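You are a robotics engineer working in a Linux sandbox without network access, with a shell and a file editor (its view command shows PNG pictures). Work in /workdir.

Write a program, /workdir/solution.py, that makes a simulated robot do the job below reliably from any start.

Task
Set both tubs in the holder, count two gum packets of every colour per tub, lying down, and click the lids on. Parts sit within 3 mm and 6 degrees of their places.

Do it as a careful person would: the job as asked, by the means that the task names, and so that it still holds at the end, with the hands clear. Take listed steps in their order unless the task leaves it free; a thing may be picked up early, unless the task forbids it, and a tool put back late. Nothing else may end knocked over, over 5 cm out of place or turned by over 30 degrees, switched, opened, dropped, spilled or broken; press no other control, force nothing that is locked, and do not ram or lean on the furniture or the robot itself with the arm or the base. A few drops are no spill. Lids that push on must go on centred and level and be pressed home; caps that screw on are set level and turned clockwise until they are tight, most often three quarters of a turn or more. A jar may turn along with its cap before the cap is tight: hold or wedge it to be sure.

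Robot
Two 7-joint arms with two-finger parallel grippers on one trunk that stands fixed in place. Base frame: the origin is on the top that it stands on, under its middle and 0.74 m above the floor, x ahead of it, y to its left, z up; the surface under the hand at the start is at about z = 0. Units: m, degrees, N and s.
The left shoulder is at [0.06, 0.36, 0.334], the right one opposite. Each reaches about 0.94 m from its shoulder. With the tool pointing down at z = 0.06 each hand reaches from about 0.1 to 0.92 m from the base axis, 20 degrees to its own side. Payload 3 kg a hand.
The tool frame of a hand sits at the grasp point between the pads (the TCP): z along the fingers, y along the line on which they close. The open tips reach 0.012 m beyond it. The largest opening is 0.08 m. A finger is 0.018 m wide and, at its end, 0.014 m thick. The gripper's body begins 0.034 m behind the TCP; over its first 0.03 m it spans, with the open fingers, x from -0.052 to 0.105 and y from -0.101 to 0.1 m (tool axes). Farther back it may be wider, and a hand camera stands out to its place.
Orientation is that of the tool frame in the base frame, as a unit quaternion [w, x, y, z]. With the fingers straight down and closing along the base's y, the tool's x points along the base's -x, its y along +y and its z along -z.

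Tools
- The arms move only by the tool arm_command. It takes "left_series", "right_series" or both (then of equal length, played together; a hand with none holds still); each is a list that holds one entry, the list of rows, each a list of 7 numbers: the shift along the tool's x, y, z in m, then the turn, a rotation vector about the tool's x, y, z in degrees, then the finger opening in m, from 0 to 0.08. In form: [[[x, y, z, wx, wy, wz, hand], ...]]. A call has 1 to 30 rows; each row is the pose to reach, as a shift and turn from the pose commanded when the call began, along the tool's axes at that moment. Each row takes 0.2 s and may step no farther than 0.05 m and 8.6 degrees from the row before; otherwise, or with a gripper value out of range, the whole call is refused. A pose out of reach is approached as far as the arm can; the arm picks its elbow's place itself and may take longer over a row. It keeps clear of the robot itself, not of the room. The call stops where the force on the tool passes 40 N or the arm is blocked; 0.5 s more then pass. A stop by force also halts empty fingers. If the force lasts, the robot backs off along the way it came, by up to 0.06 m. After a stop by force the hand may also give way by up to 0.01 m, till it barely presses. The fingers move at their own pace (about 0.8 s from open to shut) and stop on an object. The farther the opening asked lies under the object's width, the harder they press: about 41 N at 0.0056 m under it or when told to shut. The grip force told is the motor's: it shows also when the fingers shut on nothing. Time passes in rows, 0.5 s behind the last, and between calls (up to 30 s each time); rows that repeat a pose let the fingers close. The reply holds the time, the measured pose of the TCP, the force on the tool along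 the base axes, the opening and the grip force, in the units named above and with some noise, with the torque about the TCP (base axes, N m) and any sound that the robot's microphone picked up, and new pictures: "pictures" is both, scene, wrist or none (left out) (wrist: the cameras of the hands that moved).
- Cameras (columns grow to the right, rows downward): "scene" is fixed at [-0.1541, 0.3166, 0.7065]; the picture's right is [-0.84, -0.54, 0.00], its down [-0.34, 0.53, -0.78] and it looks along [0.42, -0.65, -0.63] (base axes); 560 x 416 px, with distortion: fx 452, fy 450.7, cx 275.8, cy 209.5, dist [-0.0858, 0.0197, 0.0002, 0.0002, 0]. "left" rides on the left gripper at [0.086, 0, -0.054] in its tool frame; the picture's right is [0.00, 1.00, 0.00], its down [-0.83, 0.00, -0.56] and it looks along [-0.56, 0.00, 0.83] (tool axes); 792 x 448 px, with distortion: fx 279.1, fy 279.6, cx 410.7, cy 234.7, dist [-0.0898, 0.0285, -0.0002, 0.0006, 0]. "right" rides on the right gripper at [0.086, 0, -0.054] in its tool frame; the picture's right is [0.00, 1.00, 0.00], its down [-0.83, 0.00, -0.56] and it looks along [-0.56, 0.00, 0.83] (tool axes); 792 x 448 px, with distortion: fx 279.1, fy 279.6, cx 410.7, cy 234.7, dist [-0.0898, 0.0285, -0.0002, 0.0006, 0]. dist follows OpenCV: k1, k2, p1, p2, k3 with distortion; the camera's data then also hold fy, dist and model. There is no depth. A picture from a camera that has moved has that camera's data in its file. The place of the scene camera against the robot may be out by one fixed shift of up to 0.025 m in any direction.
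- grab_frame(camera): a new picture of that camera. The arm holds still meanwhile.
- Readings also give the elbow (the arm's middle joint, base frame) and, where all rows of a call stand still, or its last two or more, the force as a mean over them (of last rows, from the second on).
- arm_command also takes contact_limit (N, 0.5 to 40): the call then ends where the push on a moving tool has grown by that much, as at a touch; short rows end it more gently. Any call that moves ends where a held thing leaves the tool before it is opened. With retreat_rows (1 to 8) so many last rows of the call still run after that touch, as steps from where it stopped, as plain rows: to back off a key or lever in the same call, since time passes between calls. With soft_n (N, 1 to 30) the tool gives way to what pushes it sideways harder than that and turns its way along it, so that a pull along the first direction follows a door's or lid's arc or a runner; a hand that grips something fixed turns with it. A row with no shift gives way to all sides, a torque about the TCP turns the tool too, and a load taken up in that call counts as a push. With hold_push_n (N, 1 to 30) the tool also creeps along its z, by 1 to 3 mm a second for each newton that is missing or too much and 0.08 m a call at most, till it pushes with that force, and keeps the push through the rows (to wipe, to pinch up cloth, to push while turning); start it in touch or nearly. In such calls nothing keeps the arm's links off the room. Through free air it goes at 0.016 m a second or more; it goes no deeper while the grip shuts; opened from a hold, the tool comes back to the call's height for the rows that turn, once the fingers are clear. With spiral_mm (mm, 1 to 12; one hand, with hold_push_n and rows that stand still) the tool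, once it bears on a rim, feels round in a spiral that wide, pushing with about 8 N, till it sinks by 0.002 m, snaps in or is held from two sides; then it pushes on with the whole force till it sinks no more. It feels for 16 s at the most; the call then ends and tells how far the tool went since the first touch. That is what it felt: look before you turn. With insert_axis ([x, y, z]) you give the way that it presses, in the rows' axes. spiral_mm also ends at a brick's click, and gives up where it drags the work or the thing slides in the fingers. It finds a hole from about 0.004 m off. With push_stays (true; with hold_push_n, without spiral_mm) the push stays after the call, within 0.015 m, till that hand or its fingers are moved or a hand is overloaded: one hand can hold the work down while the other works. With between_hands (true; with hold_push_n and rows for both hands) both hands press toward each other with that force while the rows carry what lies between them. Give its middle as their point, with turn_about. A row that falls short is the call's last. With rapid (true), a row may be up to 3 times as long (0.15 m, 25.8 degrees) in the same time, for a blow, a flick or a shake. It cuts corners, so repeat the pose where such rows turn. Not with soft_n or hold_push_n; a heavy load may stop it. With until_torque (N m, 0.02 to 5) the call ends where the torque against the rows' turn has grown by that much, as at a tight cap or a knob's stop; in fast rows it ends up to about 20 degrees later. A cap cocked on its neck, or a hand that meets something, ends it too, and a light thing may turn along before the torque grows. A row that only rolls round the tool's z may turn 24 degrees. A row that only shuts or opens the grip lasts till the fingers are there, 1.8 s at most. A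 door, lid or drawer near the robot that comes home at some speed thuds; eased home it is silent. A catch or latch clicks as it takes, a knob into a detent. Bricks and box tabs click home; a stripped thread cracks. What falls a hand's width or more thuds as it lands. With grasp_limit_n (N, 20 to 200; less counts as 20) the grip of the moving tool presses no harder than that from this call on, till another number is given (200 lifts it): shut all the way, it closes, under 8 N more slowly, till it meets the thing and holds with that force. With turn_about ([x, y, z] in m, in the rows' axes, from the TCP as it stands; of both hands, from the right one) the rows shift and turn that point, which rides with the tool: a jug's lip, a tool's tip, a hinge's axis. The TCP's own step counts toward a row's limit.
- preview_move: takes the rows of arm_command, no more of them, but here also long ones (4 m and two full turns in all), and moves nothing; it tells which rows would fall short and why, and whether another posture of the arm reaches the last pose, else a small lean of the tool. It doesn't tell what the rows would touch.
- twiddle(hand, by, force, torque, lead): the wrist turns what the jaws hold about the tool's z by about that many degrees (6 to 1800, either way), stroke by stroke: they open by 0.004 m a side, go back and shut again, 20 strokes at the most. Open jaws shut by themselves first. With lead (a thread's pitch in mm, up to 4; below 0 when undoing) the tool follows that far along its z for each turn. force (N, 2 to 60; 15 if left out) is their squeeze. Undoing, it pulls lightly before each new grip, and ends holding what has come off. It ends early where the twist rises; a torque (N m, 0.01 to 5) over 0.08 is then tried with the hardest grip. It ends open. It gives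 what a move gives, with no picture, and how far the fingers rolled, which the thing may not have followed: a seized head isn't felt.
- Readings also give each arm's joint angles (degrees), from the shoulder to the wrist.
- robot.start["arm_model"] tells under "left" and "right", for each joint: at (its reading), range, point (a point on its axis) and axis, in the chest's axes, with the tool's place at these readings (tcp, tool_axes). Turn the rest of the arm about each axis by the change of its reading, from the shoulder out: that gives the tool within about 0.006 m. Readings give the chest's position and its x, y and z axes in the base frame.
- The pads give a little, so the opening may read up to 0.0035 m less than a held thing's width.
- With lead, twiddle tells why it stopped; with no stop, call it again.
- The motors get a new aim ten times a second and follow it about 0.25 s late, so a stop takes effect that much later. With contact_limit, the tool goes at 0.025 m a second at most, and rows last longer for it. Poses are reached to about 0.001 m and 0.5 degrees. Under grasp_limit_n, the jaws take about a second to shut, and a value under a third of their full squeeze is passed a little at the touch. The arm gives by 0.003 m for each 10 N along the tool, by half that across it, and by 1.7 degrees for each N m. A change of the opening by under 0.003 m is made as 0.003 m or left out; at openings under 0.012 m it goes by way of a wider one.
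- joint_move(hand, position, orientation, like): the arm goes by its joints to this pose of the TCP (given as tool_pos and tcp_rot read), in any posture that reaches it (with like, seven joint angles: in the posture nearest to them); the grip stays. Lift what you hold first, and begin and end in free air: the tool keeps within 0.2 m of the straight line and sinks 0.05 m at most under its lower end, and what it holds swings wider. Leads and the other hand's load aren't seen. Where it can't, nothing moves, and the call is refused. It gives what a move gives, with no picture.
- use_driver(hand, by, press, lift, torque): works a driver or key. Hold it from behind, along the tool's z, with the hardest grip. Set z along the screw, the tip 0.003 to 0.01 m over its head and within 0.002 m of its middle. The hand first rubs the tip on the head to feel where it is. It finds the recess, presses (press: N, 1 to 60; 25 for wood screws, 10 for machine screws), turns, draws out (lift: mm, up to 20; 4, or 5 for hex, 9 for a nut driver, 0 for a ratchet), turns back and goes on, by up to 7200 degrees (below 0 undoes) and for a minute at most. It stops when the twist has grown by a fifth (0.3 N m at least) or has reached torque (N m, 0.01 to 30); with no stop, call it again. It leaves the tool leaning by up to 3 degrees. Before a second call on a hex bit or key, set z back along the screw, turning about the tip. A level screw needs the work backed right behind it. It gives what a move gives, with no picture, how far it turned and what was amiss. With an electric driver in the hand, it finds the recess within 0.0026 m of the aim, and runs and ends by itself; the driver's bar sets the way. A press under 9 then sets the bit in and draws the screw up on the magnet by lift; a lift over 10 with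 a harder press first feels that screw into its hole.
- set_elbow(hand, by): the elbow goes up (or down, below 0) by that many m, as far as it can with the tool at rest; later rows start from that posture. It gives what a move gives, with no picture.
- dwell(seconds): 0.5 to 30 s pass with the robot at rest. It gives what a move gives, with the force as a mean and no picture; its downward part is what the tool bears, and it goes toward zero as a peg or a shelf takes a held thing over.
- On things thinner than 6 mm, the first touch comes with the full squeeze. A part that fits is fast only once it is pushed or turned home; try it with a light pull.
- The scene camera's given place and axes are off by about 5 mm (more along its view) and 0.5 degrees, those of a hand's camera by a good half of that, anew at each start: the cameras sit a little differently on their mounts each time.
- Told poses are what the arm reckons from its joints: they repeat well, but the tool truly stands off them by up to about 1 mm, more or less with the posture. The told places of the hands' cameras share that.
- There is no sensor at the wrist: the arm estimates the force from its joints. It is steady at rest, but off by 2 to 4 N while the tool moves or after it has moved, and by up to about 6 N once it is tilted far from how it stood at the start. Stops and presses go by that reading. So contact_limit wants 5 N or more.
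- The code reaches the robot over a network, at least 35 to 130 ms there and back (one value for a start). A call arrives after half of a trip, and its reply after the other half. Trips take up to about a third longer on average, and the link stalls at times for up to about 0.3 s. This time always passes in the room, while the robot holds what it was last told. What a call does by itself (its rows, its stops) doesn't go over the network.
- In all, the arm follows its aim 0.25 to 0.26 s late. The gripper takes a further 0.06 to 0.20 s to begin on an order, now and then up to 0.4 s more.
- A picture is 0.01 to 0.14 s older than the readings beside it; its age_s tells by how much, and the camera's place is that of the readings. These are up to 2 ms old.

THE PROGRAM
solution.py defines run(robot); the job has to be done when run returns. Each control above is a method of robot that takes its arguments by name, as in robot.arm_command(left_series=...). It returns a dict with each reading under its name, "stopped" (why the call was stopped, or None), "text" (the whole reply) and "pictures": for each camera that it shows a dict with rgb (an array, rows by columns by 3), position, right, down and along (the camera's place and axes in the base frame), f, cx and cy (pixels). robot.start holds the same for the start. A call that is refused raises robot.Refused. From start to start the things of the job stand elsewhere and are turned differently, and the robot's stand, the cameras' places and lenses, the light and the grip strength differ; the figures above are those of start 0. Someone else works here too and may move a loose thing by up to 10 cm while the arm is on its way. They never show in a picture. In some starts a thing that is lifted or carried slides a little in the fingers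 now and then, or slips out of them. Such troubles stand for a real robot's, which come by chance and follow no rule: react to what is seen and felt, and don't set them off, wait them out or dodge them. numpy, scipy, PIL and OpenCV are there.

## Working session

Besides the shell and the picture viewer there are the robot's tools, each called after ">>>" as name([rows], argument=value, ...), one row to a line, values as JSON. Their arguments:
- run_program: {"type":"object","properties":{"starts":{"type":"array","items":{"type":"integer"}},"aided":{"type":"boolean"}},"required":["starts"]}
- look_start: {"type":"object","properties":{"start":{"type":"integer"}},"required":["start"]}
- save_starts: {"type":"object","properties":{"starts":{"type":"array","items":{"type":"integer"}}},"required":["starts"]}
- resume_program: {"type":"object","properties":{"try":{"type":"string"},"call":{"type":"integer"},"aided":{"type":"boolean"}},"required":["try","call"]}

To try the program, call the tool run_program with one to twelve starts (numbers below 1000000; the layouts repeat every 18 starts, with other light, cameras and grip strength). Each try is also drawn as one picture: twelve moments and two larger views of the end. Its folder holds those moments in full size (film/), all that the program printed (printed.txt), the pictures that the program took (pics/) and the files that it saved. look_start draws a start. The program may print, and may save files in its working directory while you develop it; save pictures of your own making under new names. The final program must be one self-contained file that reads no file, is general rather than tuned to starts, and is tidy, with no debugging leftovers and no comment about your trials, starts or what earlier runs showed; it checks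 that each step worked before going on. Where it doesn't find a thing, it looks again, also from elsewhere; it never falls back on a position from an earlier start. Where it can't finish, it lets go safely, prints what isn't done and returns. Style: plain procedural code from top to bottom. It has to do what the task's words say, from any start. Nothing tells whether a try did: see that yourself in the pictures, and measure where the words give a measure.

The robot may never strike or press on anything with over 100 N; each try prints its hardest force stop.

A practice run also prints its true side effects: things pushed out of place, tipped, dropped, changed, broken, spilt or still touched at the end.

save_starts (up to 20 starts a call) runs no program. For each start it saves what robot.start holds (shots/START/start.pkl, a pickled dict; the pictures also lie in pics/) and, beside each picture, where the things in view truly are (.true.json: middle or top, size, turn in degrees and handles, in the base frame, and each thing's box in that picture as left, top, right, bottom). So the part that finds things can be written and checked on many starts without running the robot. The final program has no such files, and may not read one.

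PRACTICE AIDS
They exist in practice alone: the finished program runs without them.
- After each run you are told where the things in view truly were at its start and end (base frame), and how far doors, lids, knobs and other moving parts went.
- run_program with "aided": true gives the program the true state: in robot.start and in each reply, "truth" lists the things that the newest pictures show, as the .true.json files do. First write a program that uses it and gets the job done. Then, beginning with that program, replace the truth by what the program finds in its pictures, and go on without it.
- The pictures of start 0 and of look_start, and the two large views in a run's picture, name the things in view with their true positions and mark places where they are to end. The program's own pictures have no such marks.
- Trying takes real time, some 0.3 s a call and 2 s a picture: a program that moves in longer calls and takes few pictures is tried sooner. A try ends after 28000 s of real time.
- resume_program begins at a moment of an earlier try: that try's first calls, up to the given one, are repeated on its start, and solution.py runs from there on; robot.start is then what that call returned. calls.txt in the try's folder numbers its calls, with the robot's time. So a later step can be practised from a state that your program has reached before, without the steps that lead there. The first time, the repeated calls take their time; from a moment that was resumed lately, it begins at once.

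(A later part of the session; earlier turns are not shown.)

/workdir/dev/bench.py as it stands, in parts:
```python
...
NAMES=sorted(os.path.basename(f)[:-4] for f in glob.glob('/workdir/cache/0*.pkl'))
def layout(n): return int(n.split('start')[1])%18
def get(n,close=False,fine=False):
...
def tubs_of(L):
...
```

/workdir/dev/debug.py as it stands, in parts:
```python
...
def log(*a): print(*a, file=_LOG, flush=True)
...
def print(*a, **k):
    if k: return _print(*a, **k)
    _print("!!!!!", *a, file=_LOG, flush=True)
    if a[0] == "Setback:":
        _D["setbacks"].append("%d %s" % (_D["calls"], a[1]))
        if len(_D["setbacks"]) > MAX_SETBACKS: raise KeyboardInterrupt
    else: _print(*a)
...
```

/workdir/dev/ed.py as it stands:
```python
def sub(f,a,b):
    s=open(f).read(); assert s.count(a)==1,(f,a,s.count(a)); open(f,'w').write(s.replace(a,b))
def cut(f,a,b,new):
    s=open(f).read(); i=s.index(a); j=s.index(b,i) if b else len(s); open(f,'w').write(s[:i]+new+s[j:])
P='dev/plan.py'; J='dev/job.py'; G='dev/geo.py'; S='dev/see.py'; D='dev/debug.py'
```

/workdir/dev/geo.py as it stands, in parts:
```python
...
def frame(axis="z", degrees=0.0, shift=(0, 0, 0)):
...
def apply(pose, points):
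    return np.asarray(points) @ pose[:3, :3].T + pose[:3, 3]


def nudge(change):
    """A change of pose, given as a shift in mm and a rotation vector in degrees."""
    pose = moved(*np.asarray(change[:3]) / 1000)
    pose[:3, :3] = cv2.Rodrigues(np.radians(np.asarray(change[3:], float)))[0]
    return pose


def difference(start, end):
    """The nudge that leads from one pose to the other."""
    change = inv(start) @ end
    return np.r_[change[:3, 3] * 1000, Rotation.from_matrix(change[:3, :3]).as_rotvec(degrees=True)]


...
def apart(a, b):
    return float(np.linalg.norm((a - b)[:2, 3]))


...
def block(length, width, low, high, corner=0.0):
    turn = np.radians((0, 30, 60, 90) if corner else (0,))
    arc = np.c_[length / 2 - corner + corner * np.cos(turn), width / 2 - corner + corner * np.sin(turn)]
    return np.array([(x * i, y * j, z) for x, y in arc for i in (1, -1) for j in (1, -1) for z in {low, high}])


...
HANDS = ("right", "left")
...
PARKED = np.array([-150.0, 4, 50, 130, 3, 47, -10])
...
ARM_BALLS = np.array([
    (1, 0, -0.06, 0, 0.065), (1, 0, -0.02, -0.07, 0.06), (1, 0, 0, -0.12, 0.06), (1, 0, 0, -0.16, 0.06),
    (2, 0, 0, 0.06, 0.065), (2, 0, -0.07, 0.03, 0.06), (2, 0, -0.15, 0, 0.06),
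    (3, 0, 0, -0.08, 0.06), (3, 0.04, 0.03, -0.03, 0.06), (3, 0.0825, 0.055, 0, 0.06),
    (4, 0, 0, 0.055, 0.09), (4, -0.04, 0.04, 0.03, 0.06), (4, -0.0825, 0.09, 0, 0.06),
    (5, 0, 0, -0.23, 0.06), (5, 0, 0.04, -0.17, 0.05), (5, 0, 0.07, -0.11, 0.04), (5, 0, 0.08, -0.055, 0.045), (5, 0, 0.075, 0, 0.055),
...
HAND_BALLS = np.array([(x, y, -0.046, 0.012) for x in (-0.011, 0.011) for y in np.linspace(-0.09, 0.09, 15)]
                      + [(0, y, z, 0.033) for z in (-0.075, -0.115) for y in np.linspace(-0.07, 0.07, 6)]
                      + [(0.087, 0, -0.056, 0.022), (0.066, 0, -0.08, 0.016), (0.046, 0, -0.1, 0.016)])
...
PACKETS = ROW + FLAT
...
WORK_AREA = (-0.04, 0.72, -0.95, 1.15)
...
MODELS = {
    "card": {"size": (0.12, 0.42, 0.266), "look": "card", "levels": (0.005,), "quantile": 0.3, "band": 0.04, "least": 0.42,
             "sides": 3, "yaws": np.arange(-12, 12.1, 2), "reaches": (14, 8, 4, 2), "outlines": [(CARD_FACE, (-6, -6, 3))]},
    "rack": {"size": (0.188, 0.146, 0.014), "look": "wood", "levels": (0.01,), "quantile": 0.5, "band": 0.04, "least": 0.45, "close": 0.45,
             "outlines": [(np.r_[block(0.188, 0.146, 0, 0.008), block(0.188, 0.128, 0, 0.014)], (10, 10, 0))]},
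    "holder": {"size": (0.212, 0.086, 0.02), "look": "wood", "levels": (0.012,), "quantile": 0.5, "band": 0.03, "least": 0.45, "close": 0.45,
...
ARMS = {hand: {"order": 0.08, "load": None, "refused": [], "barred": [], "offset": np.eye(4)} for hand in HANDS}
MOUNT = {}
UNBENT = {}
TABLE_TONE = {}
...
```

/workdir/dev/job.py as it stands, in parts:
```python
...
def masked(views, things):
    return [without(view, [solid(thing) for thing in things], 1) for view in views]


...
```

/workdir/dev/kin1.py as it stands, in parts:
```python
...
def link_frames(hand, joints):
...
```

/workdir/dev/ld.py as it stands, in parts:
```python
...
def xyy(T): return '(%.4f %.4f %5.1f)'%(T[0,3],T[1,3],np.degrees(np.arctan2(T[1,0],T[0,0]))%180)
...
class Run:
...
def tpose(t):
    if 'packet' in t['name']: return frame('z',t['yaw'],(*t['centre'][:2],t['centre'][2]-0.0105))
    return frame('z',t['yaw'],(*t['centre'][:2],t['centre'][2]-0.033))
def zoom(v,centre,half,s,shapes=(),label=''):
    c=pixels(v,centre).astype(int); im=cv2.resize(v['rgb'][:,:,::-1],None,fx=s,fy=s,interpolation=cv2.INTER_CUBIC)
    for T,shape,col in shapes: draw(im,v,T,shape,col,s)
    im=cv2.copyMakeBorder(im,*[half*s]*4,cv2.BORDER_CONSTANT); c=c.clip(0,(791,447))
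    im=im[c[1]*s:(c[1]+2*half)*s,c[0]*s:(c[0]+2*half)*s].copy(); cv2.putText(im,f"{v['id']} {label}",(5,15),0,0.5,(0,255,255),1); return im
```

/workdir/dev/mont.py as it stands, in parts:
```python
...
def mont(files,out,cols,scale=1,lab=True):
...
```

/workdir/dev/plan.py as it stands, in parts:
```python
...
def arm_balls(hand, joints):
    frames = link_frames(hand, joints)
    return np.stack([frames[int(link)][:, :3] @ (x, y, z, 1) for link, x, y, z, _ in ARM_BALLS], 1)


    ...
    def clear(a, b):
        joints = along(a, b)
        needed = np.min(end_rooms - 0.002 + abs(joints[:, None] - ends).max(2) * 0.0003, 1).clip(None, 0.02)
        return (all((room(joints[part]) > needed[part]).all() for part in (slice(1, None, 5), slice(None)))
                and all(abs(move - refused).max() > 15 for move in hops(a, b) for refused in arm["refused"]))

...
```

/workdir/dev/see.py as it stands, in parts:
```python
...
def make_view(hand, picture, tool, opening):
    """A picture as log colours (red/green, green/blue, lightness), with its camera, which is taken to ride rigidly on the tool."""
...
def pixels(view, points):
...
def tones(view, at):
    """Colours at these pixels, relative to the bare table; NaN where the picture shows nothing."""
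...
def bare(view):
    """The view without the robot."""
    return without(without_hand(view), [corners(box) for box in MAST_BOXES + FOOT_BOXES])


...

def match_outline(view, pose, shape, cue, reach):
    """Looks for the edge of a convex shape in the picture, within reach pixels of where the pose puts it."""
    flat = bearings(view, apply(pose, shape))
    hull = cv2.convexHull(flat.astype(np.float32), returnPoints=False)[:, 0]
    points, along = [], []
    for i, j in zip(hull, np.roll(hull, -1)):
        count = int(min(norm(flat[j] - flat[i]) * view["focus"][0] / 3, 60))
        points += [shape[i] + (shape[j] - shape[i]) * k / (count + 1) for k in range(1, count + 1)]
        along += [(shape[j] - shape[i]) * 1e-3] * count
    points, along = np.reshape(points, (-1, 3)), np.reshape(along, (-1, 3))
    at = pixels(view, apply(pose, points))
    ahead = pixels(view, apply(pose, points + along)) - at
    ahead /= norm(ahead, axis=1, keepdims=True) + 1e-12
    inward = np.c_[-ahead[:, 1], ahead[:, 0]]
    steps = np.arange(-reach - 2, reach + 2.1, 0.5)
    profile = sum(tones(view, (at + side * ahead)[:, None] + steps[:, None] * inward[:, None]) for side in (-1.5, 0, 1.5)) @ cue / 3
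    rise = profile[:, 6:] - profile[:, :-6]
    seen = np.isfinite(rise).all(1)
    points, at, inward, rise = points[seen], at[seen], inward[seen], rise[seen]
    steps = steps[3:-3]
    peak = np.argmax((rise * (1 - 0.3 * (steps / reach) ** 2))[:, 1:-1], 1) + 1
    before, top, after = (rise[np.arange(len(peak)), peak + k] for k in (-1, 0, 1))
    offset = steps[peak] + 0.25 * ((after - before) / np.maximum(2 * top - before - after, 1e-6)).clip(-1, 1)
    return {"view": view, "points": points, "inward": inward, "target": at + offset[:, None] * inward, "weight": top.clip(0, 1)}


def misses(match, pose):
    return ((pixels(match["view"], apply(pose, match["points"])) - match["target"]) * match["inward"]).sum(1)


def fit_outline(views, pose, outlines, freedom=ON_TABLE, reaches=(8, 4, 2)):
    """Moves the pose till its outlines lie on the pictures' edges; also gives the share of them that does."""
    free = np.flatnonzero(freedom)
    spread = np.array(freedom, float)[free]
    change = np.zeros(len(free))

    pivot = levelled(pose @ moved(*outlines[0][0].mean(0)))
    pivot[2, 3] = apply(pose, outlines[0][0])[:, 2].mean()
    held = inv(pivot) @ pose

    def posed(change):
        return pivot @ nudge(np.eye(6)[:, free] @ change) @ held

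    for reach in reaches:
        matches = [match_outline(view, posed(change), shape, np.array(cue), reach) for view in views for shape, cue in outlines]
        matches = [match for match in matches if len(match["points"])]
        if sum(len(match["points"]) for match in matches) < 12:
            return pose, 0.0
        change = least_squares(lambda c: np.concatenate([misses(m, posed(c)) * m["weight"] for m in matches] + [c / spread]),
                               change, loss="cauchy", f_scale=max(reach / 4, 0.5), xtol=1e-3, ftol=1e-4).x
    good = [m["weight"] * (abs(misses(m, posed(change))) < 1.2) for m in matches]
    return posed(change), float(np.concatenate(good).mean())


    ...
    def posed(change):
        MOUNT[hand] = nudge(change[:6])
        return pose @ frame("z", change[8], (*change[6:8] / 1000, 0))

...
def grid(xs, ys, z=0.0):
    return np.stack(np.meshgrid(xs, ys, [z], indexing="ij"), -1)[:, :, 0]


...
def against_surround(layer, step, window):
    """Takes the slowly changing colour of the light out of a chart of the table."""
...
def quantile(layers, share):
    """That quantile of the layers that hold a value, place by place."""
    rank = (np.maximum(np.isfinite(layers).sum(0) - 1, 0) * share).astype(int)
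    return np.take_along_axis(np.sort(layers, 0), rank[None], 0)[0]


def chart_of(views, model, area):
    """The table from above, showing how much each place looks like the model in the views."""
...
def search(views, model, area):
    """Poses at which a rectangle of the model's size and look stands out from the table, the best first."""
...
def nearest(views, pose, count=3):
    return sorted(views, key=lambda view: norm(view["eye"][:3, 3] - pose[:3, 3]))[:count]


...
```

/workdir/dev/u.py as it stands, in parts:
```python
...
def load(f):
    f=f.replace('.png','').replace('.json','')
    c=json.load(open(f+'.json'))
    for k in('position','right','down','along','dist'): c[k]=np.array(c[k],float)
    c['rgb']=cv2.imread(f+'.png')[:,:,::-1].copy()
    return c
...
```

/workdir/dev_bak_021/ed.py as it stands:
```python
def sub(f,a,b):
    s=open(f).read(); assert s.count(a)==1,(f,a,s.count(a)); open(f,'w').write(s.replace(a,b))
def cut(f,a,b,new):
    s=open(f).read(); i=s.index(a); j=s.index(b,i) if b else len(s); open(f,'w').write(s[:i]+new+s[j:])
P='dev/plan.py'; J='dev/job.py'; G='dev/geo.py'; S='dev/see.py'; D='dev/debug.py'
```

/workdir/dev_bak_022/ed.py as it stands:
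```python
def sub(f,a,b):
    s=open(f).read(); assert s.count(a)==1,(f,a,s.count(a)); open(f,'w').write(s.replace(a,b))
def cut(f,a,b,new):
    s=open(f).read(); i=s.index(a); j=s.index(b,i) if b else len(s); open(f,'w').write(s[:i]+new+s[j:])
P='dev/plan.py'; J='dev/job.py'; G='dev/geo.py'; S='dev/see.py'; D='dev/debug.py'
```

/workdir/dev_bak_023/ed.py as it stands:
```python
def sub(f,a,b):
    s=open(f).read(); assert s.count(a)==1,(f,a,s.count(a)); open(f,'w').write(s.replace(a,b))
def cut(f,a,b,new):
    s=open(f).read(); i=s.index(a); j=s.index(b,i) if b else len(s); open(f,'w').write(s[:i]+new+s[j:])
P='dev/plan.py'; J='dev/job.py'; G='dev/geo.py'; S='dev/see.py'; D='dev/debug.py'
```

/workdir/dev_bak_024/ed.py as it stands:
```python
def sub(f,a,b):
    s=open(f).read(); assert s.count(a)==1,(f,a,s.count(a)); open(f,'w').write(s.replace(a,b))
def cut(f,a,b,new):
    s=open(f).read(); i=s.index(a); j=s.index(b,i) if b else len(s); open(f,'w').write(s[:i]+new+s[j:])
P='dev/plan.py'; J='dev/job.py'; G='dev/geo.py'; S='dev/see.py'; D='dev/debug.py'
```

```bash
cd /workdir; cat > dev/t52.py <<'E'
exec(open('/workdir/dev/bench.py').read())
ims=[]
def cue_im(v,centre,half=70,s=3):
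    c=pixels(v,centre).astype(int); t=v['tone']-TABLE_TONE[v['hand']]
    a=(t[...,0]+t[...,1]); a=np.nan_to_num(128+(a-np.nanmedian(a[max(c[1]-half,0):c[1]+half,max(c[0]-half,0):c[0]+half]))*600).clip(0,255).astype(np.uint8)
    a=cv2.copyMakeBorder(a,*[half]*4,cv2.BORDER_CONSTANT)[c[1]:c[1]+2*half,c[0]:c[0]+2*half]
    return cv2.cvtColor(cv2.resize(a,None,fx=s,fy=s),cv2.COLOR_GRAY2BGR)
s,c=get('024_start216',True)
T=tubs_of(0)[0]
for v in [c[1]]+[s[3]]:
    out=MODELS['tub']['outlines']
    p,sup=fit_outline([v],T,out,reaches=(10,5,2)); m=match_outline(v,p,out[0][0],np.array(out[0][1]),2)
    print(v['id'],sup,xyy(p),m['weight'].round(1),misses(m,p).round(1))
    ims+=[zoom(v,T[:3,3]+(0,0,.03),70,3,[(p,out[0][0],(0,255,0))]),cue_im(v,T[:3,3]+(0,0,.03))]
mont(ims,'v/a.png',4)
s=get('024_start232')
ch,xs,ys,st=chart_of(s,MODELS['card'],WORK_AREA)
print([(xyy(p),round(sc,2)) for p,sc in search(s,MODELS['card'],WORK_AREA)])
for p,sc in search(s,MODELS['card'],WORK_AREA):
    q,su=fit_outline(nearest(s,p),p,MODELS['card']['outlines'],reaches=(14,8,4,2)); print(xyy(q),su)
ims=[cv2.cvtColor(cv2.resize((ch*255).astype(np.uint8),None,fx=1.5,fy=1.5),cv2.COLOR_GRAY2BGR)]
s=get('018_start149'); ch,xs,ys,st=chart_of(s,MODELS['card'],WORK_AREA); ims.append(cv2.cvtColor(cv2.resize((ch*255).astype(np.uint8),None,fx=1.5,fy=1.5),cv2.COLOR_GRAY2BGR))
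print([(xyy(p),round(sc,2)) for p,sc in search(s,MODELS['card'],WORK_AREA)])
mont(ims,'v/b.png',1)
E
OMP_NUM_THREADS=1 python3 dev/t52.py
```

```text
29 0.31813581765375354 (0.0663 -0.1302  41.2) [0.6 0.6 0.5 0.4 0.4 0.5 0.6 0.5 0.5 0.4 0.5 0.4 0.5 0.5 0.5 0.6 0.5 0.5 0.4 0.4 0.4 0.5 0.6 0.6 0.6 0.5 0.5 0.5 0.5 0.5 0.6 0.5 0.5 0.4 0.5 0.5 0.3 0.4 0.4 0.5 0.7 0.8
 0.9 0.9 0.8 0.8 0.5 0.7 0.8 0.9 0.7 0.7 0.6 0.4 0.3 0.4 0.6 0.4 0.3 0.3 0.3 0.4 0.3 0.2 0.2 0.3 0.2 0.3 0.5 0.5 0.3 0.3 0.4 0.6 0.8 0.5 0.5 0.6 0.6 0.4 0.4 0.3 0.5 0.6
 0.6 0.6 0.6 1.  1.  1.  1.  1.  1.  1.  1.  1.  1.  1.  1.  0.4 0.4 0.3 0.6 0.6 0.5 0.5 0.6 0.6 0.6 0.6] [-1.7 -1.6 -1.2 -1.7 -1.7 -1.2 -1.2 -1.2 -1.2 -1.2 -1.2 -1.2 -0.7 -0.2 -0.5 -1.  -0.7 -0.2  0.  -2.2 -1.7 -1.7 -1.7 -1.7 -1.7 -1.7 -1.7 -1.7 -1.7 -1.7 -1.7 -1.7 -1.2
 -1.2 -1.7 -1.2 -1.2 -1.2 -0.7 -0.7 -0.2 -0.2 -0.5 -0.7 -0.7 -0.7  1.2  0.7 -0.5 -1.2 -1.2 -1.7 -1.7 -1.7 -0.7 -1.2 -1.2 -1.2 -1.2 -1.7 -1.2 -1.  -0.7 -1.2 -1.2 -0.4
 -0.3 -0.4 -0.4 -0.4 -0.4 -0.7 -0.2 -0.1  0.4 -1.7 -1.7 -1.7 -0.4 -1.2 -1.2 -1.2 -0.7 -0.7 -1.2 -1.  -1.2 -1.7 -1.2 -0.7 -0.7 -0.7 -0.6 -0.5 -0.5 -0.2 -0.  -0.1 -0.4
 -0.  -0.2 -0.7 -1.2 -1.2 -0.7 -0.1  0.7  1.2  2.2  2.2]
17 0.4977350308624811 (0.0585 -0.1337  41.9) [0.3 0.5 0.6 0.8 0.8 0.6 0.5 0.7 0.7 0.7 0.7 0.6 0.4 0.4 0.5 0.6 0.5 1.  0.8 0.6 0.6 0.6 0.6 0.7 0.6 0.8 0.8 1.  1.  1.  1.  1.  0.5 0.6 0.7 0.7 0.8 0.6 0.5 0.3 0.5 0.4
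 0.4 0.4] [ 1.2  1.7  0.7  0.  -0.1 -0.   0.7  1.2 -1.2 -1.7  1.6  1.7  1.6 -1.1 -1.2 -1.2 -0.7 -0.2 -0.1 -0.2 -0.1 -0.  -0.2 -0.4  0.1  0.5  0.6 -1.7 -0.2  0.5  0.7 -0.   0.1
 -1.2 -1.2 -0.2  0.7  0.7  0.7  1.  -1.7 -1.2 -1.2 -1.7]
[('(0.5000 -0.0530   4.0)', 0.51), ('(0.2180 0.5950   0.0)', 0.35), ('(0.3320 0.3790 172.0)', 0.34), ('(0.7100 -0.1040   4.0)', 0.28), ('(0.0650 -0.6680   0.0)', 0.27), ('(0.2180 0.9070   0.0)', 0.26)]
(0.5037 -0.0512   2.7) 0.8478615478128195
(0.2209 0.6196 178.9) 0.13391446884432842
(0.3326 0.3803 170.4) 0.09670006123463662
(0.7123 -0.1197   1.9) 0.2147510949782874
(0.0650 -0.6680   0.0) 0.0
(0.2302 0.9137 178.1) 0.11210372909987952
[('(0.5150 0.0370 178.0)', 0.57), ('(0.2690 0.6460   0.0)', 0.33), ('(0.5510 0.8890   0.0)', 0.3), ('(0.2660 0.9610   0.0)', 0.3), ('(0.2540 -0.1400 170.0)', 0.25), ('(0.7160 0.4540  10.0)', 0.2)]
```

View /workdir/v/a.png

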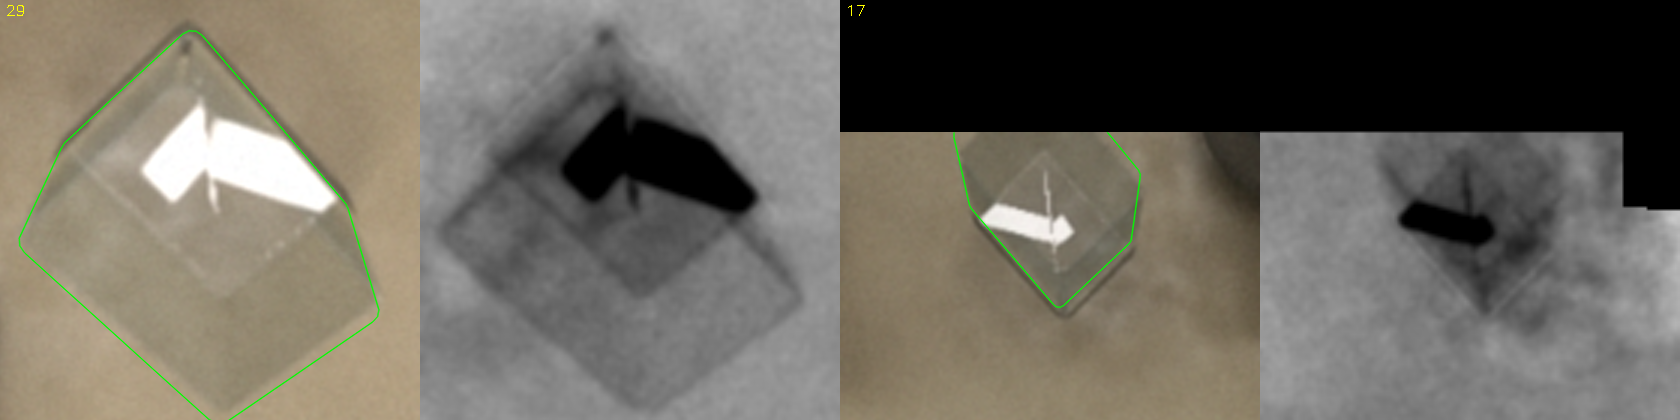

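View /workdir/v/b.png

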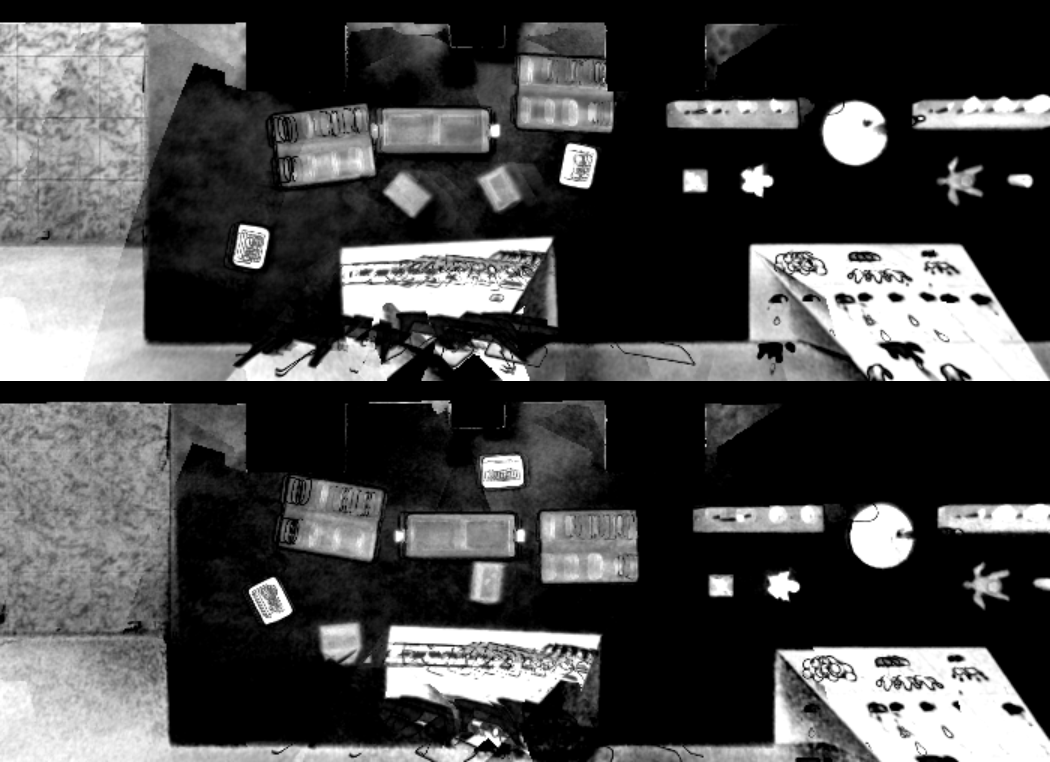

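```bash
cd /workdir; cat > dev/t53.py <<'E'
exec(open('/workdir/dev/bench.py').read())
def env(hand,j,op=0.08):
    T=link_frames(hand,j)[-1]; b=arm_balls(hand,j)
    hb=HAND_BALLS[:,:3]@T[:,:3,:3].transpose(0,2,1)+T[:,None,:3,3]
    return np.maximum((abs(b[...,1])+ARM_BALLS[:,4]).max(1),(abs(hb[...,1])+HAND_BALLS[:,3]).max(1))
for h in HANDS: print(h,env(h,PARKED), link_frames(h,PARKED)[-1][0].round(2))
print('stop',env('left',np.array([[-114,26,16,99,8,57,38],[-114,27,16,97,8,58,32],[-62,28,-10,82,8,70,70],[-64,29,-9,82,8,69,56.]])))
import re
for d in sorted(glob.glob('/workdir/runs/02[1-4]*/log.txt')):
    last={}; worst={'l':0,'r':0}
    for l in open(d):
        m=re.match(r'\d+ t\d+ \S+ (\w+) ([lr]) \[.*?\] F \[.*?\] op \S+ (\[.*?\])',l)
        if m:
            h=m[2]; j=np.array(eval(m[3]),float)
            if h in last and m[1]=='joint': worst[h]=max(worst[h],env({'l':'left','r':'right'}[h],np.linspace(last[h],j,8)).max())
            last[h]=j
    n=d.split('/')[-2]; print('L%d %s l %.3f r %.3f'%(layout(n),n[-3:],worst['l'],worst['r']),end=' | ')
E
OMP_NUM_THREADS=1 python3 dev/t53.py
```

```text
right [0.924] [[ 0.04  1.    0.09 -0.02]
 [ 1.   -0.04 -0.02 -0.88]
 [-0.02  0.09 -1.    0.24]
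 [ 0.    0.    0.    1.  ]]
left [0.924] [[ 0.04 -1.    0.09 -0.02]
 [-1.   -0.04  0.02  0.88]
 [-0.02 -0.09 -1.    0.24]
 [ 0.    0.    0.    1.  ]]
stop [1.102 1.103 1.104 1.101]
L0 180 l 0.938 r 0.941 | L1 181 l 0.948 r 0.946 | L2 182 l 0.942 r 0.933 | L3 183 l 0.955 r 0.957 | L4 184 l 0.942 r 0.931 | L5 185 l 0.941 r 0.934 | L6 186 l 0.963 r 0.937 | L7 187 l 0.946 r 0.983 | L8 188 l 0.947 r 0.966 | L9 189 l 0.964 r 0.945 | L10 190 l 0.964 r 0.941 | L11 191 l 0.951 r 0.947 | L0 180 l 0.938 r 0.940 | L1 181 l 0.950 r 0.946 | L2 182 l 0.942 r 0.934 | L3 183 l 0.946 r 0.957 | L4 184 l 0.942 r 0.950 | L5 185 l 0.936 r 0.932 | L6 186 l 0.964 r 0.972 | L7 187 l 0.955 r 0.982 | L8 188 l 0.956 r 1.022 | L9 189 l 0.963 r 0.931 | L10 190 l 0.964 r 0.943 | L11 191 l 0.950 r 0.953 | L0 198 l 0.939 r 0.939 | L2 200 l 0.950 r 0.948 | L5 203 l 0.940 r 0.942 | L6 204 l 0.964 r 0.970 | L7 205 l 0.955 r 0.980 | L8 206 l 0.960 r 1.022 | L9 207 l 0.964 r 0.941 | L12 210 l 0.958 r 0.956 | L13 211 l 0.948 r 0.940 | L15 213 l 0.947 r 0.938 | L16 214 l 0.936 r 0.946 | L17 215 l 0.948 r 0.944 | L0 216 l 1.104 r 1.231 | L1 217 l 0.950 r 0.948 | L3 219 l 0.949 r 0.955 | L5 221 l 0.944 r 0.942 | L6 222 l 0.956 r 0.971 | L7 223 l 0.953 r 0.983 | L9 225 l 0.964 r 0.935 | L12 228 l 0.959 r 0.941 | L13 229 l 0.948 r 0.939 | L15 231 l 0.949 r 0.938 | L16 232 l 0.938 r 0.940 | L17 233 l 0.948 r 0.942 | 
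```

```bash
cd /workdir; cat > dev/mkcache2.py <<'E'
exec(open('/workdir/dev/bench.py').read())
for n in NAMES[int(sys.argv[1])::2]:
    R=Run(n); out=[]
    for i,m in R.meta.items():
        if m['load'] or m['tool'][2,3]>0.25: continue
        tr=[t for t in R.rec[i][2].get('truth') or [] if t['name'].endswith('tub') and abs(t['centre'][2]-0.033)<0.002 and t['tilt']==0 and apart(tpose(t),m['tool'])<0.045]
        if tr and ('come_down' in m['who'] or 'confirm' in m['who'] or i<60) and 'tune' not in m['who']: out.append((i,m,dict(R.rec[i][2]['pictures'][m['hand']]),tr[0]))
    pickle.dump(out,open(f'/workdir/cache/t{n}.pkl','wb'))
E
export OMP_NUM_THREADS=1; (python3 dev/mkcache2.py 0 &) ; python3 dev/mkcache2.py 1; sleep 5
python3 - <<'E'
exec(open('/workdir/dev/ed.py').read())
sub(S,'def match_outline(view, pose, shape, cue, reach):\n    """Looks for the edge of a convex shape in the picture, within reach pixels of where the pose puts it."""',
 'def match_outline(view, pose, shape, cue, reach, blur=1.5):\n    """Looks for the edge of a convex shape in the picture, within reach pixels of where the pose puts it. blur: half its width."""')
sub(S,'steps = np.arange(-reach - 2, reach + 2.1, 0.5)','steps, half = np.arange(-reach - blur - 0.5, reach + blur + 0.6, 0.5), int(2 * blur)')
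sub(S,'rise = profile[:, 6:] - profile[:, :-6]','rise = profile[:, 2 * half:] - profile[:, :-2 * half]')
sub(S,'steps = steps[3:-3]','steps = steps[half:-half]')
sub(S,'"weight": top.clip(0, 1)}','"weight": top.clip(0, 1), "blur": blur}')
sub(S,'match_outline(view, posed(change), shape, np.array(cue), reach) for view in views for shape, cue in outlines]','match_outline(view, posed(change), shape, np.array(cue), reach, *blur) for view in views for shape, cue, *blur in outlines]')
sub(S,'posed(change))) < 1.2) for m','posed(change))) < 0.8 * m["blur"]) for m')
E
cat > dev/t54.py <<'E'
exec(open('/workdir/dev/bench.py').read())
B=lambda d=0,lo=0.002,hi=0.066: block(0.078-d,0.058-d,lo,hi,0.004)
V={'old':([(B(),(-15,-15,0))],(10,5,2)),'b2.5':([(B(),(-15,-15,0),2.5)],(10,5,3)),'b3':([(B(),(-15,-15,0),3)],(10,5,3)),'b3s':([(B(0.001),(-15,-15,0),3)],(10,5,3)),'b3r2':([(B(),(-15,-15,0),3)],(10,5,2)),
   'b2.5r2':([(B(),(-15,-15,0),2.5)],(10,5,2)),'b3yl':([(B(),(-10,-20,0),3)],(10,5,3)),'b3rd':([(B(),(-22,-8,0),3)],(10,5,3))}
res=[]; rng=np.random.default_rng(0)
for n in NAMES[int(sys.argv[1])::2]:
    C=pickle.load(open(f'/workdir/cache/{n}.pkl','rb')); UNBENT.clear(); TABLE_TONE.update(C['table'])
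    for h in HANDS: ARMS[h].pop('camera',None)
    for i,m,p,t in pickle.load(open(f'/workdir/cache/t{n}.pkl','rb')):
        MOUNT.update(m['mount']); p['rgb']=cv2.imdecode(p['rgb'],1); v=bare(make_view(m['hand'],p,m['tool'],m['opening'])); T=tpose(t)
        v=masked([v],[o for o in m['things'] if o['pose'] is not None and o['kind'] not in PACKETS and apart(o['pose'],T)>0.03])[0]
        G=T@nudge(np.r_[rng.normal(0,2,2),0,0,0,rng.normal(0,2)]); row={}
        Fs=[frame('z',rng.uniform(0,180),T[:3,3]+np.r_[apply(frame('z',rng.uniform(0,360)),(rng.uniform(0.03,0.1),0,0))]) for _ in range(2)]
        for k,(o,re) in V.items():
            P,s=fit_outline([v],G,o,reaches=re); fs=[fit_outline([v],F,o,reaches=re) for F in Fs]
            row[k]=np.r_[s,difference(T,P)[[0,1,5]],max([s for F,s in fs if apart(F,T)>0.015 and all(apart(F,U)>0.02 for U in tubs_of(layout(n)))],default=0)]
        res.append((n,i,m['tool'][2,3],row))
pickle.dump(res,open(f'/tmp/r{sys.argv[1]}.pkl','wb'))
E
cat > dev/t55.py <<'E'
import pickle,numpy as np
np.set_printoptions(precision=2,suppress=True,linewidth=200)
res=sum((pickle.load(open(f'/tmp/r{k}.pkl','rb')) for k in (0,1)),[])
for lo,hi in ((0.17,0.25),(0.11,0.17),(0,0.11)):
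    R=[r for r in res if lo<r[2]<hi]; print('z',lo,hi,len(R))
    for k in R[0][3]:
        A=np.array([r[3][k] for r in R]); print('  %-7s sup'%k,np.quantile(A[:,0],[0,.01,.05,.5]),'false',np.quantile(A[:,4],[.5,.95,.99,1]),'rms',np.sqrt((A[:,1:4]**2).mean(0)),'max',abs(A[:,1:4]).max(0), R[A[:,0].argmin()][:2])
E
(timeout 500 python3 dev/t54.py 0 &) ; timeout 500 python3 dev/t54.py 1; sleep 15; python3 dev/t55.py
```

```text
z 0.17 0.25 242
  old     sup [0.22 0.29 0.36 0.62] false [0.1  0.28 0.4  0.44] rms [1.73 1.73 1.01] max [7.   4.95 5.75] ('020_start163', 27)
  b2.5    sup [0.39 0.46 0.55 0.83] false [0.16 0.39 0.51 0.7 ] rms [1.82 1.77 1.34] max [ 7.53 10.12 11.06] ('018_start144', 30)
  b3      sup [0.5  0.55 0.6  0.88] false [0.19 0.41 0.55 0.71] rms [1.75 1.71 1.39] max [ 7.97 10.14  9.75] ('020_start163', 27)
  b3s     sup [0.49 0.57 0.6  0.88] false [0.18 0.42 0.55 0.71] rms [1.64 1.57 1.49] max [ 7.1   9.71 10.02] ('020_start167', 24)
  b3r2    sup [0.57 0.58 0.65 0.93] false [0.2  0.43 0.55 0.71] rms [1.75 1.72 1.43] max [ 8.01 10.07 12.19] ('020_start163', 27)
  b2.5r2  sup [0.47 0.5  0.59 0.87] false [0.18 0.39 0.5  0.67] rms [1.81 1.78 1.34] max [ 7.44  9.84 10.85] ('020_start163', 27)
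  b3yl    sup [0.45 0.49 0.55 0.85] false [0.21 0.45 0.56 0.72] rms [1.86 1.84 1.65] max [ 8.04 10.45 11.48] ('016_start142', 86)
  b3rd    sup [0.6  0.64 0.72 0.91] false [0.18 0.4  0.53 0.7 ] rms [1.6  1.57 1.24] max [8.01 5.5  6.68] ('014_start114', 26)
z 0.11 0.17 256
  old     sup [0.42 0.43 0.48 0.65] false [0.08 0.19 0.33 0.42] rms [1.54 1.05 0.46] max [4.27 5.54 1.54] ('020_start176', 60)
  b2.5    sup [0.56 0.59 0.63 0.79] false [0.12 0.28 0.4  0.58] rms [1.62 1.06 0.57] max [8.63 5.63 2.04] ('018_start160', 81)
  b3      sup [0.56 0.59 0.67 0.83] false [0.15 0.31 0.43 0.64] rms [1.63 1.1  0.74] max [8.82 5.74 2.77] ('023_start215', 75)
  b3s     sup [0.45 0.5  0.56 0.7 ] false [0.15 0.31 0.44 0.64] rms [1.46 1.27 1.06] max [8.14 6.15 3.64] ('023_start215', 75)
  b3r2    sup [0.6  0.64 0.71 0.86] false [0.16 0.34 0.44 0.67] rms [1.63 1.11 0.73] max [8.69 5.77 2.81] ('023_start215', 75)
  b2.5r2  sup [0.59 0.61 0.66 0.82] false [0.14 0.29 0.4  0.58] rms [1.63 1.07 0.58] max [8.53 5.67 2.02] ('020_start176', 60)
  b3yl    sup [0.48 0.54 0.61 0.8 ] false [0.16 0.33 0.47 0.68] rms [1.65 1.11 0.76] max [8.6  5.79 3.08] ('023_start215', 75)
  b3rd    sup [0.69 0.72 0.74 0.87] false [0.14 0.3  0.46 0.52] rms [1.59 1.1  0.74] max [4.99 5.64 2.67] ('023_start215', 75)
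z 0 0.11 241
  old     sup [0.18 0.36 0.45 0.66] false [0.07 0.2  0.28 0.43] rms [1.4  1.15 0.8 ] max [4.38 4.74 6.82] ('020_start166', 90)
  b2.5    sup [0.49 0.55 0.65 0.81] false [0.12 0.3  0.37 0.52] rms [1.53 1.13 0.88] max [4.47 4.72 8.66] ('014_start111', 83)
  b3      sup [0.44 0.6  0.71 0.87] false [0.14 0.33 0.44 0.56] rms [1.59 1.13 1.01] max [4.61 4.65 7.74] ('014_start111', 83)
  b3s     sup [0.3  0.53 0.6  0.8 ] false [0.14 0.32 0.45 0.71] rms [1.34 1.28 1.3 ] max [4.35 5.05 7.84] ('020_start166', 90)
  b3r2    sup [0.47 0.63 0.76 0.89] false [0.16 0.33 0.44 0.56] rms [1.57 1.13 1.01] max [4.61 4.62 7.51] ('014_start111', 83)
  b2.5r2  sup [0.5  0.55 0.69 0.84] false [0.13 0.29 0.38 0.52] rms [1.53 1.13 0.87] max [4.46 4.69 8.59] ('020_start166', 90)
  b3yl    sup [0.48 0.58 0.66 0.83] false [0.16 0.31 0.47 0.61] rms [1.55 1.16 1.  ] max [4.68 4.13 9.62] ('020_start176', 62)
  b3rd    sup [0.58 0.7  0.79 0.89] false [0.14 0.31 0.4  0.51] rms [1.65 1.12 0.82] max [4.52 4.71 6.4 ] ('014_start111', 83)
```

```bash
cd /workdir; export OMP_NUM_THREADS=1; python3 - <<'E'
import re
s=open('dev/t54.py').read()
a=s.index("V={"); b=s.index("res=[]")
s=s[:a]+"""V={k:([(B(),c,b)],re) for k,c,b,re in (('22,8 3',(-22,-8,0),3,(10,5,2)),('30,0 3',(-30,0,0),3,(10,5,2)),('30,0 2',(-30,0,0),2,(10,5,2)),('30,0 1.5',(-30,0,0),1.5,(10,5,2)),('26,4 2',(-26,-4,0),2,(10,5,2)),('26,4 2.5',(-26,-4,0),2.5,(10,5,2)),('32,-5 2',(-32,5,0),2,(10,5,2)),('22,8 2',(-22,-8,0),2,(10,5,2)))}\n"""+s[b:]
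open('dev/t54.py','w').write(s)
E
(timeout 500 python3 dev/t54.py 0 &) ; timeout 500 python3 dev/t54.py 1; sleep 15; python3 dev/t55.py
```

```text
z 0.17 0.25 242
  22,8 3  sup [0.64 0.68 0.75 0.94] false [0.19 0.42 0.58 0.7 ] rms [1.6  1.57 1.23] max [8.09 5.51 6.64] ('014_start114', 26)
  30,0 3  sup [0.72 0.84 0.86 0.95] false [0.22 0.43 0.52 0.64] rms [1.53 1.46 1.07] max [7.82 5.2  3.95] ('014_start114', 26)
  30,0 2  sup [0.57 0.62 0.67 0.8 ] false [0.15 0.3  0.4  0.46] rms [1.46 1.46 0.92] max [7.97 4.68 2.7 ] ('014_start114', 26)
  30,0 1.5 sup [0.4  0.42 0.46 0.64] false [0.11 0.24 0.36 0.37] rms [1.47 1.46 0.87] max [8.25 4.43 2.91] ('024_start216', 68)
  26,4 2  sup [0.54 0.56 0.6  0.78] false [0.14 0.31 0.43 0.45] rms [1.52 1.51 0.96] max [7.87 4.66 2.75] ('016_start142', 125)
  26,4 2.5 sup [0.6  0.67 0.74 0.9 ] false [0.18 0.37 0.51 0.6 ] rms [1.53 1.5  0.97] max [7.94 5.03 2.92] ('014_start114', 26)
  32,-5 2 sup [0.59 0.61 0.64 0.77] false [0.16 0.32 0.39 0.43] rms [1.41 1.38 0.92] max [8.24 4.45 2.85] ('020_start172', 24)
  22,8 2  sup [0.48 0.5  0.55 0.77] false [0.14 0.33 0.44 0.45] rms [1.61 1.59 1.01] max [7.62 4.76 2.89] ('018_start144', 30)
z 0.11 0.17 256
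  22,8 3  sup [0.71 0.75 0.78 0.9 ] false [0.16 0.32 0.44 0.5 ] rms [1.59 1.11 0.73] max [4.99 5.66 2.8 ] ('018_start160', 81)
  30,0 3  sup [0.77 0.82 0.85 0.93] false [0.17 0.33 0.4  0.47] rms [1.61 1.09 0.67] max [4.66 5.42 2.92] ('020_start167', 56)
  30,0 2  sup [0.59 0.61 0.66 0.81] false [0.12 0.23 0.29 0.39] rms [1.55 1.06 0.51] max [4.26 5.43 2.64] ('016_start138', 70)
  30,0 1.5 sup [0.46 0.49 0.54 0.69] false [0.09 0.18 0.23 0.34] rms [1.52 1.05 0.49] max [4.06 5.4  2.74] ('016_start138', 70)
  26,4 2  sup [0.58 0.6  0.66 0.8 ] false [0.11 0.22 0.29 0.39] rms [1.56 1.05 0.5 ] max [4.4  5.47 2.44] ('016_start138', 70)
  26,4 2.5 sup [0.65 0.7  0.77 0.88] false [0.14 0.27 0.34 0.43] rms [1.58 1.06 0.57] max [4.65 5.5  2.52] ('018_start160', 81)
  32,-5 2 sup [0.58 0.6  0.66 0.78] false [0.13 0.25 0.3  0.38] rms [1.55 1.05 0.52] max [4.07 5.33 3.13] ('024_start223', 75)
  22,8 2  sup [0.57 0.58 0.63 0.79] false [0.11 0.23 0.38 0.42] rms [1.58 1.05 0.49] max [4.5  5.53 1.66] ('016_start138', 70)
z 0 0.11 241
  22,8 3  sup [0.64 0.74 0.82 0.92] false [0.15 0.31 0.39 0.51] rms [1.64 1.12 0.84] max [4.51 4.66 6.55] ('014_start111', 83)
  30,0 3  sup [0.38 0.82 0.86 0.94] false [0.18 0.33 0.42 0.46] rms [1.63 1.14 0.81] max [4.39 4.71 5.37] ('020_start166', 90)
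  30,0 2  sup [0.23 0.6  0.67 0.81] false [0.12 0.25 0.33 0.4 ] rms [1.54 1.11 0.79] max [4.34 4.74 6.38] ('020_start166', 90)
  30,0 1.5 sup [0.22 0.38 0.5  0.65] false [0.09 0.2  0.26 0.35] rms [1.45 1.12 0.86] max [4.35 4.73 6.37] ('020_start166', 90)
  26,4 2  sup [0.22 0.58 0.66 0.8 ] false [0.11 0.26 0.33 0.43] rms [1.55 1.12 0.78] max [4.36 4.74 6.72] ('020_start166', 90)
  26,4 2.5 sup [0.46 0.72 0.78 0.89] false [0.13 0.3  0.37 0.46] rms [1.62 1.1  0.76] max [4.37 4.72 4.58] ('020_start166', 90)
  32,-5 2 sup [0.25 0.56 0.65 0.77] false [0.13 0.26 0.31 0.34] rms [1.53 1.09 0.82] max [4.32 4.72 5.91] ('020_start166', 90)
  22,8 2  sup [0.29 0.55 0.62 0.79] false [0.1  0.24 0.31 0.45] rms [1.54 1.13 0.74] max [4.4  4.74 7.29] ('020_start166', 90)
```

```bash
cd /workdir; export OMP_NUM_THREADS=1; cat > dev/t56.py <<'E'
exec(open('/workdir/dev/bench.py').read())
D=[];Tb=[];F=[]
for n in NAMES[::4]:
    views=get(n); 
    for T in tubs_of(layout(n)):
        for v in views:
            for z in (0.005,0.06):
                xs,ys=np.arange(-.15,.15,.003)+T[0,3],np.arange(-.15,.15,.003)+T[1,3]
                L=against_surround(tones(v,pixels(v,grid(xs,ys,z))),0.003,0.25); loc=apply(inv(T),grid(xs,ys)); ins=(abs(loc[...,0])<0.035)&(abs(loc[...,1])<0.025)
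                a=L[ins]; a=a[np.isfinite(a[:,0])]
                if len(a)>200: D.append(np.median(a,0))
                b=L[~ins]; b=b[np.isfinite(b[:,0])]; Tb.append(b[::50])
    v=views[-1]; a=tones(v,pixels(v,grid(np.arange(0.1,0.4,0.01),np.arange(-1.2,-1.0,0.01)))).reshape(-1,3); F.append(np.nanmedian(a,0))
D=np.array(D); print('tub',np.quantile(D,[.01,.05,.25,.5,.75,.95,.99],axis=0))
Tb=np.concatenate(Tb); Tb=Tb[(abs(Tb)<(0.08,0.15,0.5)).all(1)]; print('table',np.quantile(Tb,[.05,.25,.5,.75,.95],axis=0)); print('floor',np.quantile(F,[0,.25,.5,.75,1],axis=0))
E
python3 dev/t56.py
```

```text
tub [[-0.069 -0.091 -0.21 ]
 [-0.065 -0.08  -0.158]
 [-0.051 -0.057 -0.102]
 [-0.04  -0.045 -0.063]
 [-0.033 -0.031 -0.02 ]
 [-0.027 -0.009  0.033]
 [-0.018 -0.002  0.083]]
table [[-0.05  -0.109 -0.199]
 [-0.012 -0.018 -0.039]
 [-0.001 -0.002  0.021]
 [ 0.004  0.008  0.08 ]
 [ 0.021  0.029  0.241]]
floor [[-0.052 -0.056 -0.143]
 [-0.044 -0.049 -0.008]
 [-0.041 -0.043  0.062]
 [-0.038 -0.041  0.115]
 [-0.035 -0.031  0.354]]
```

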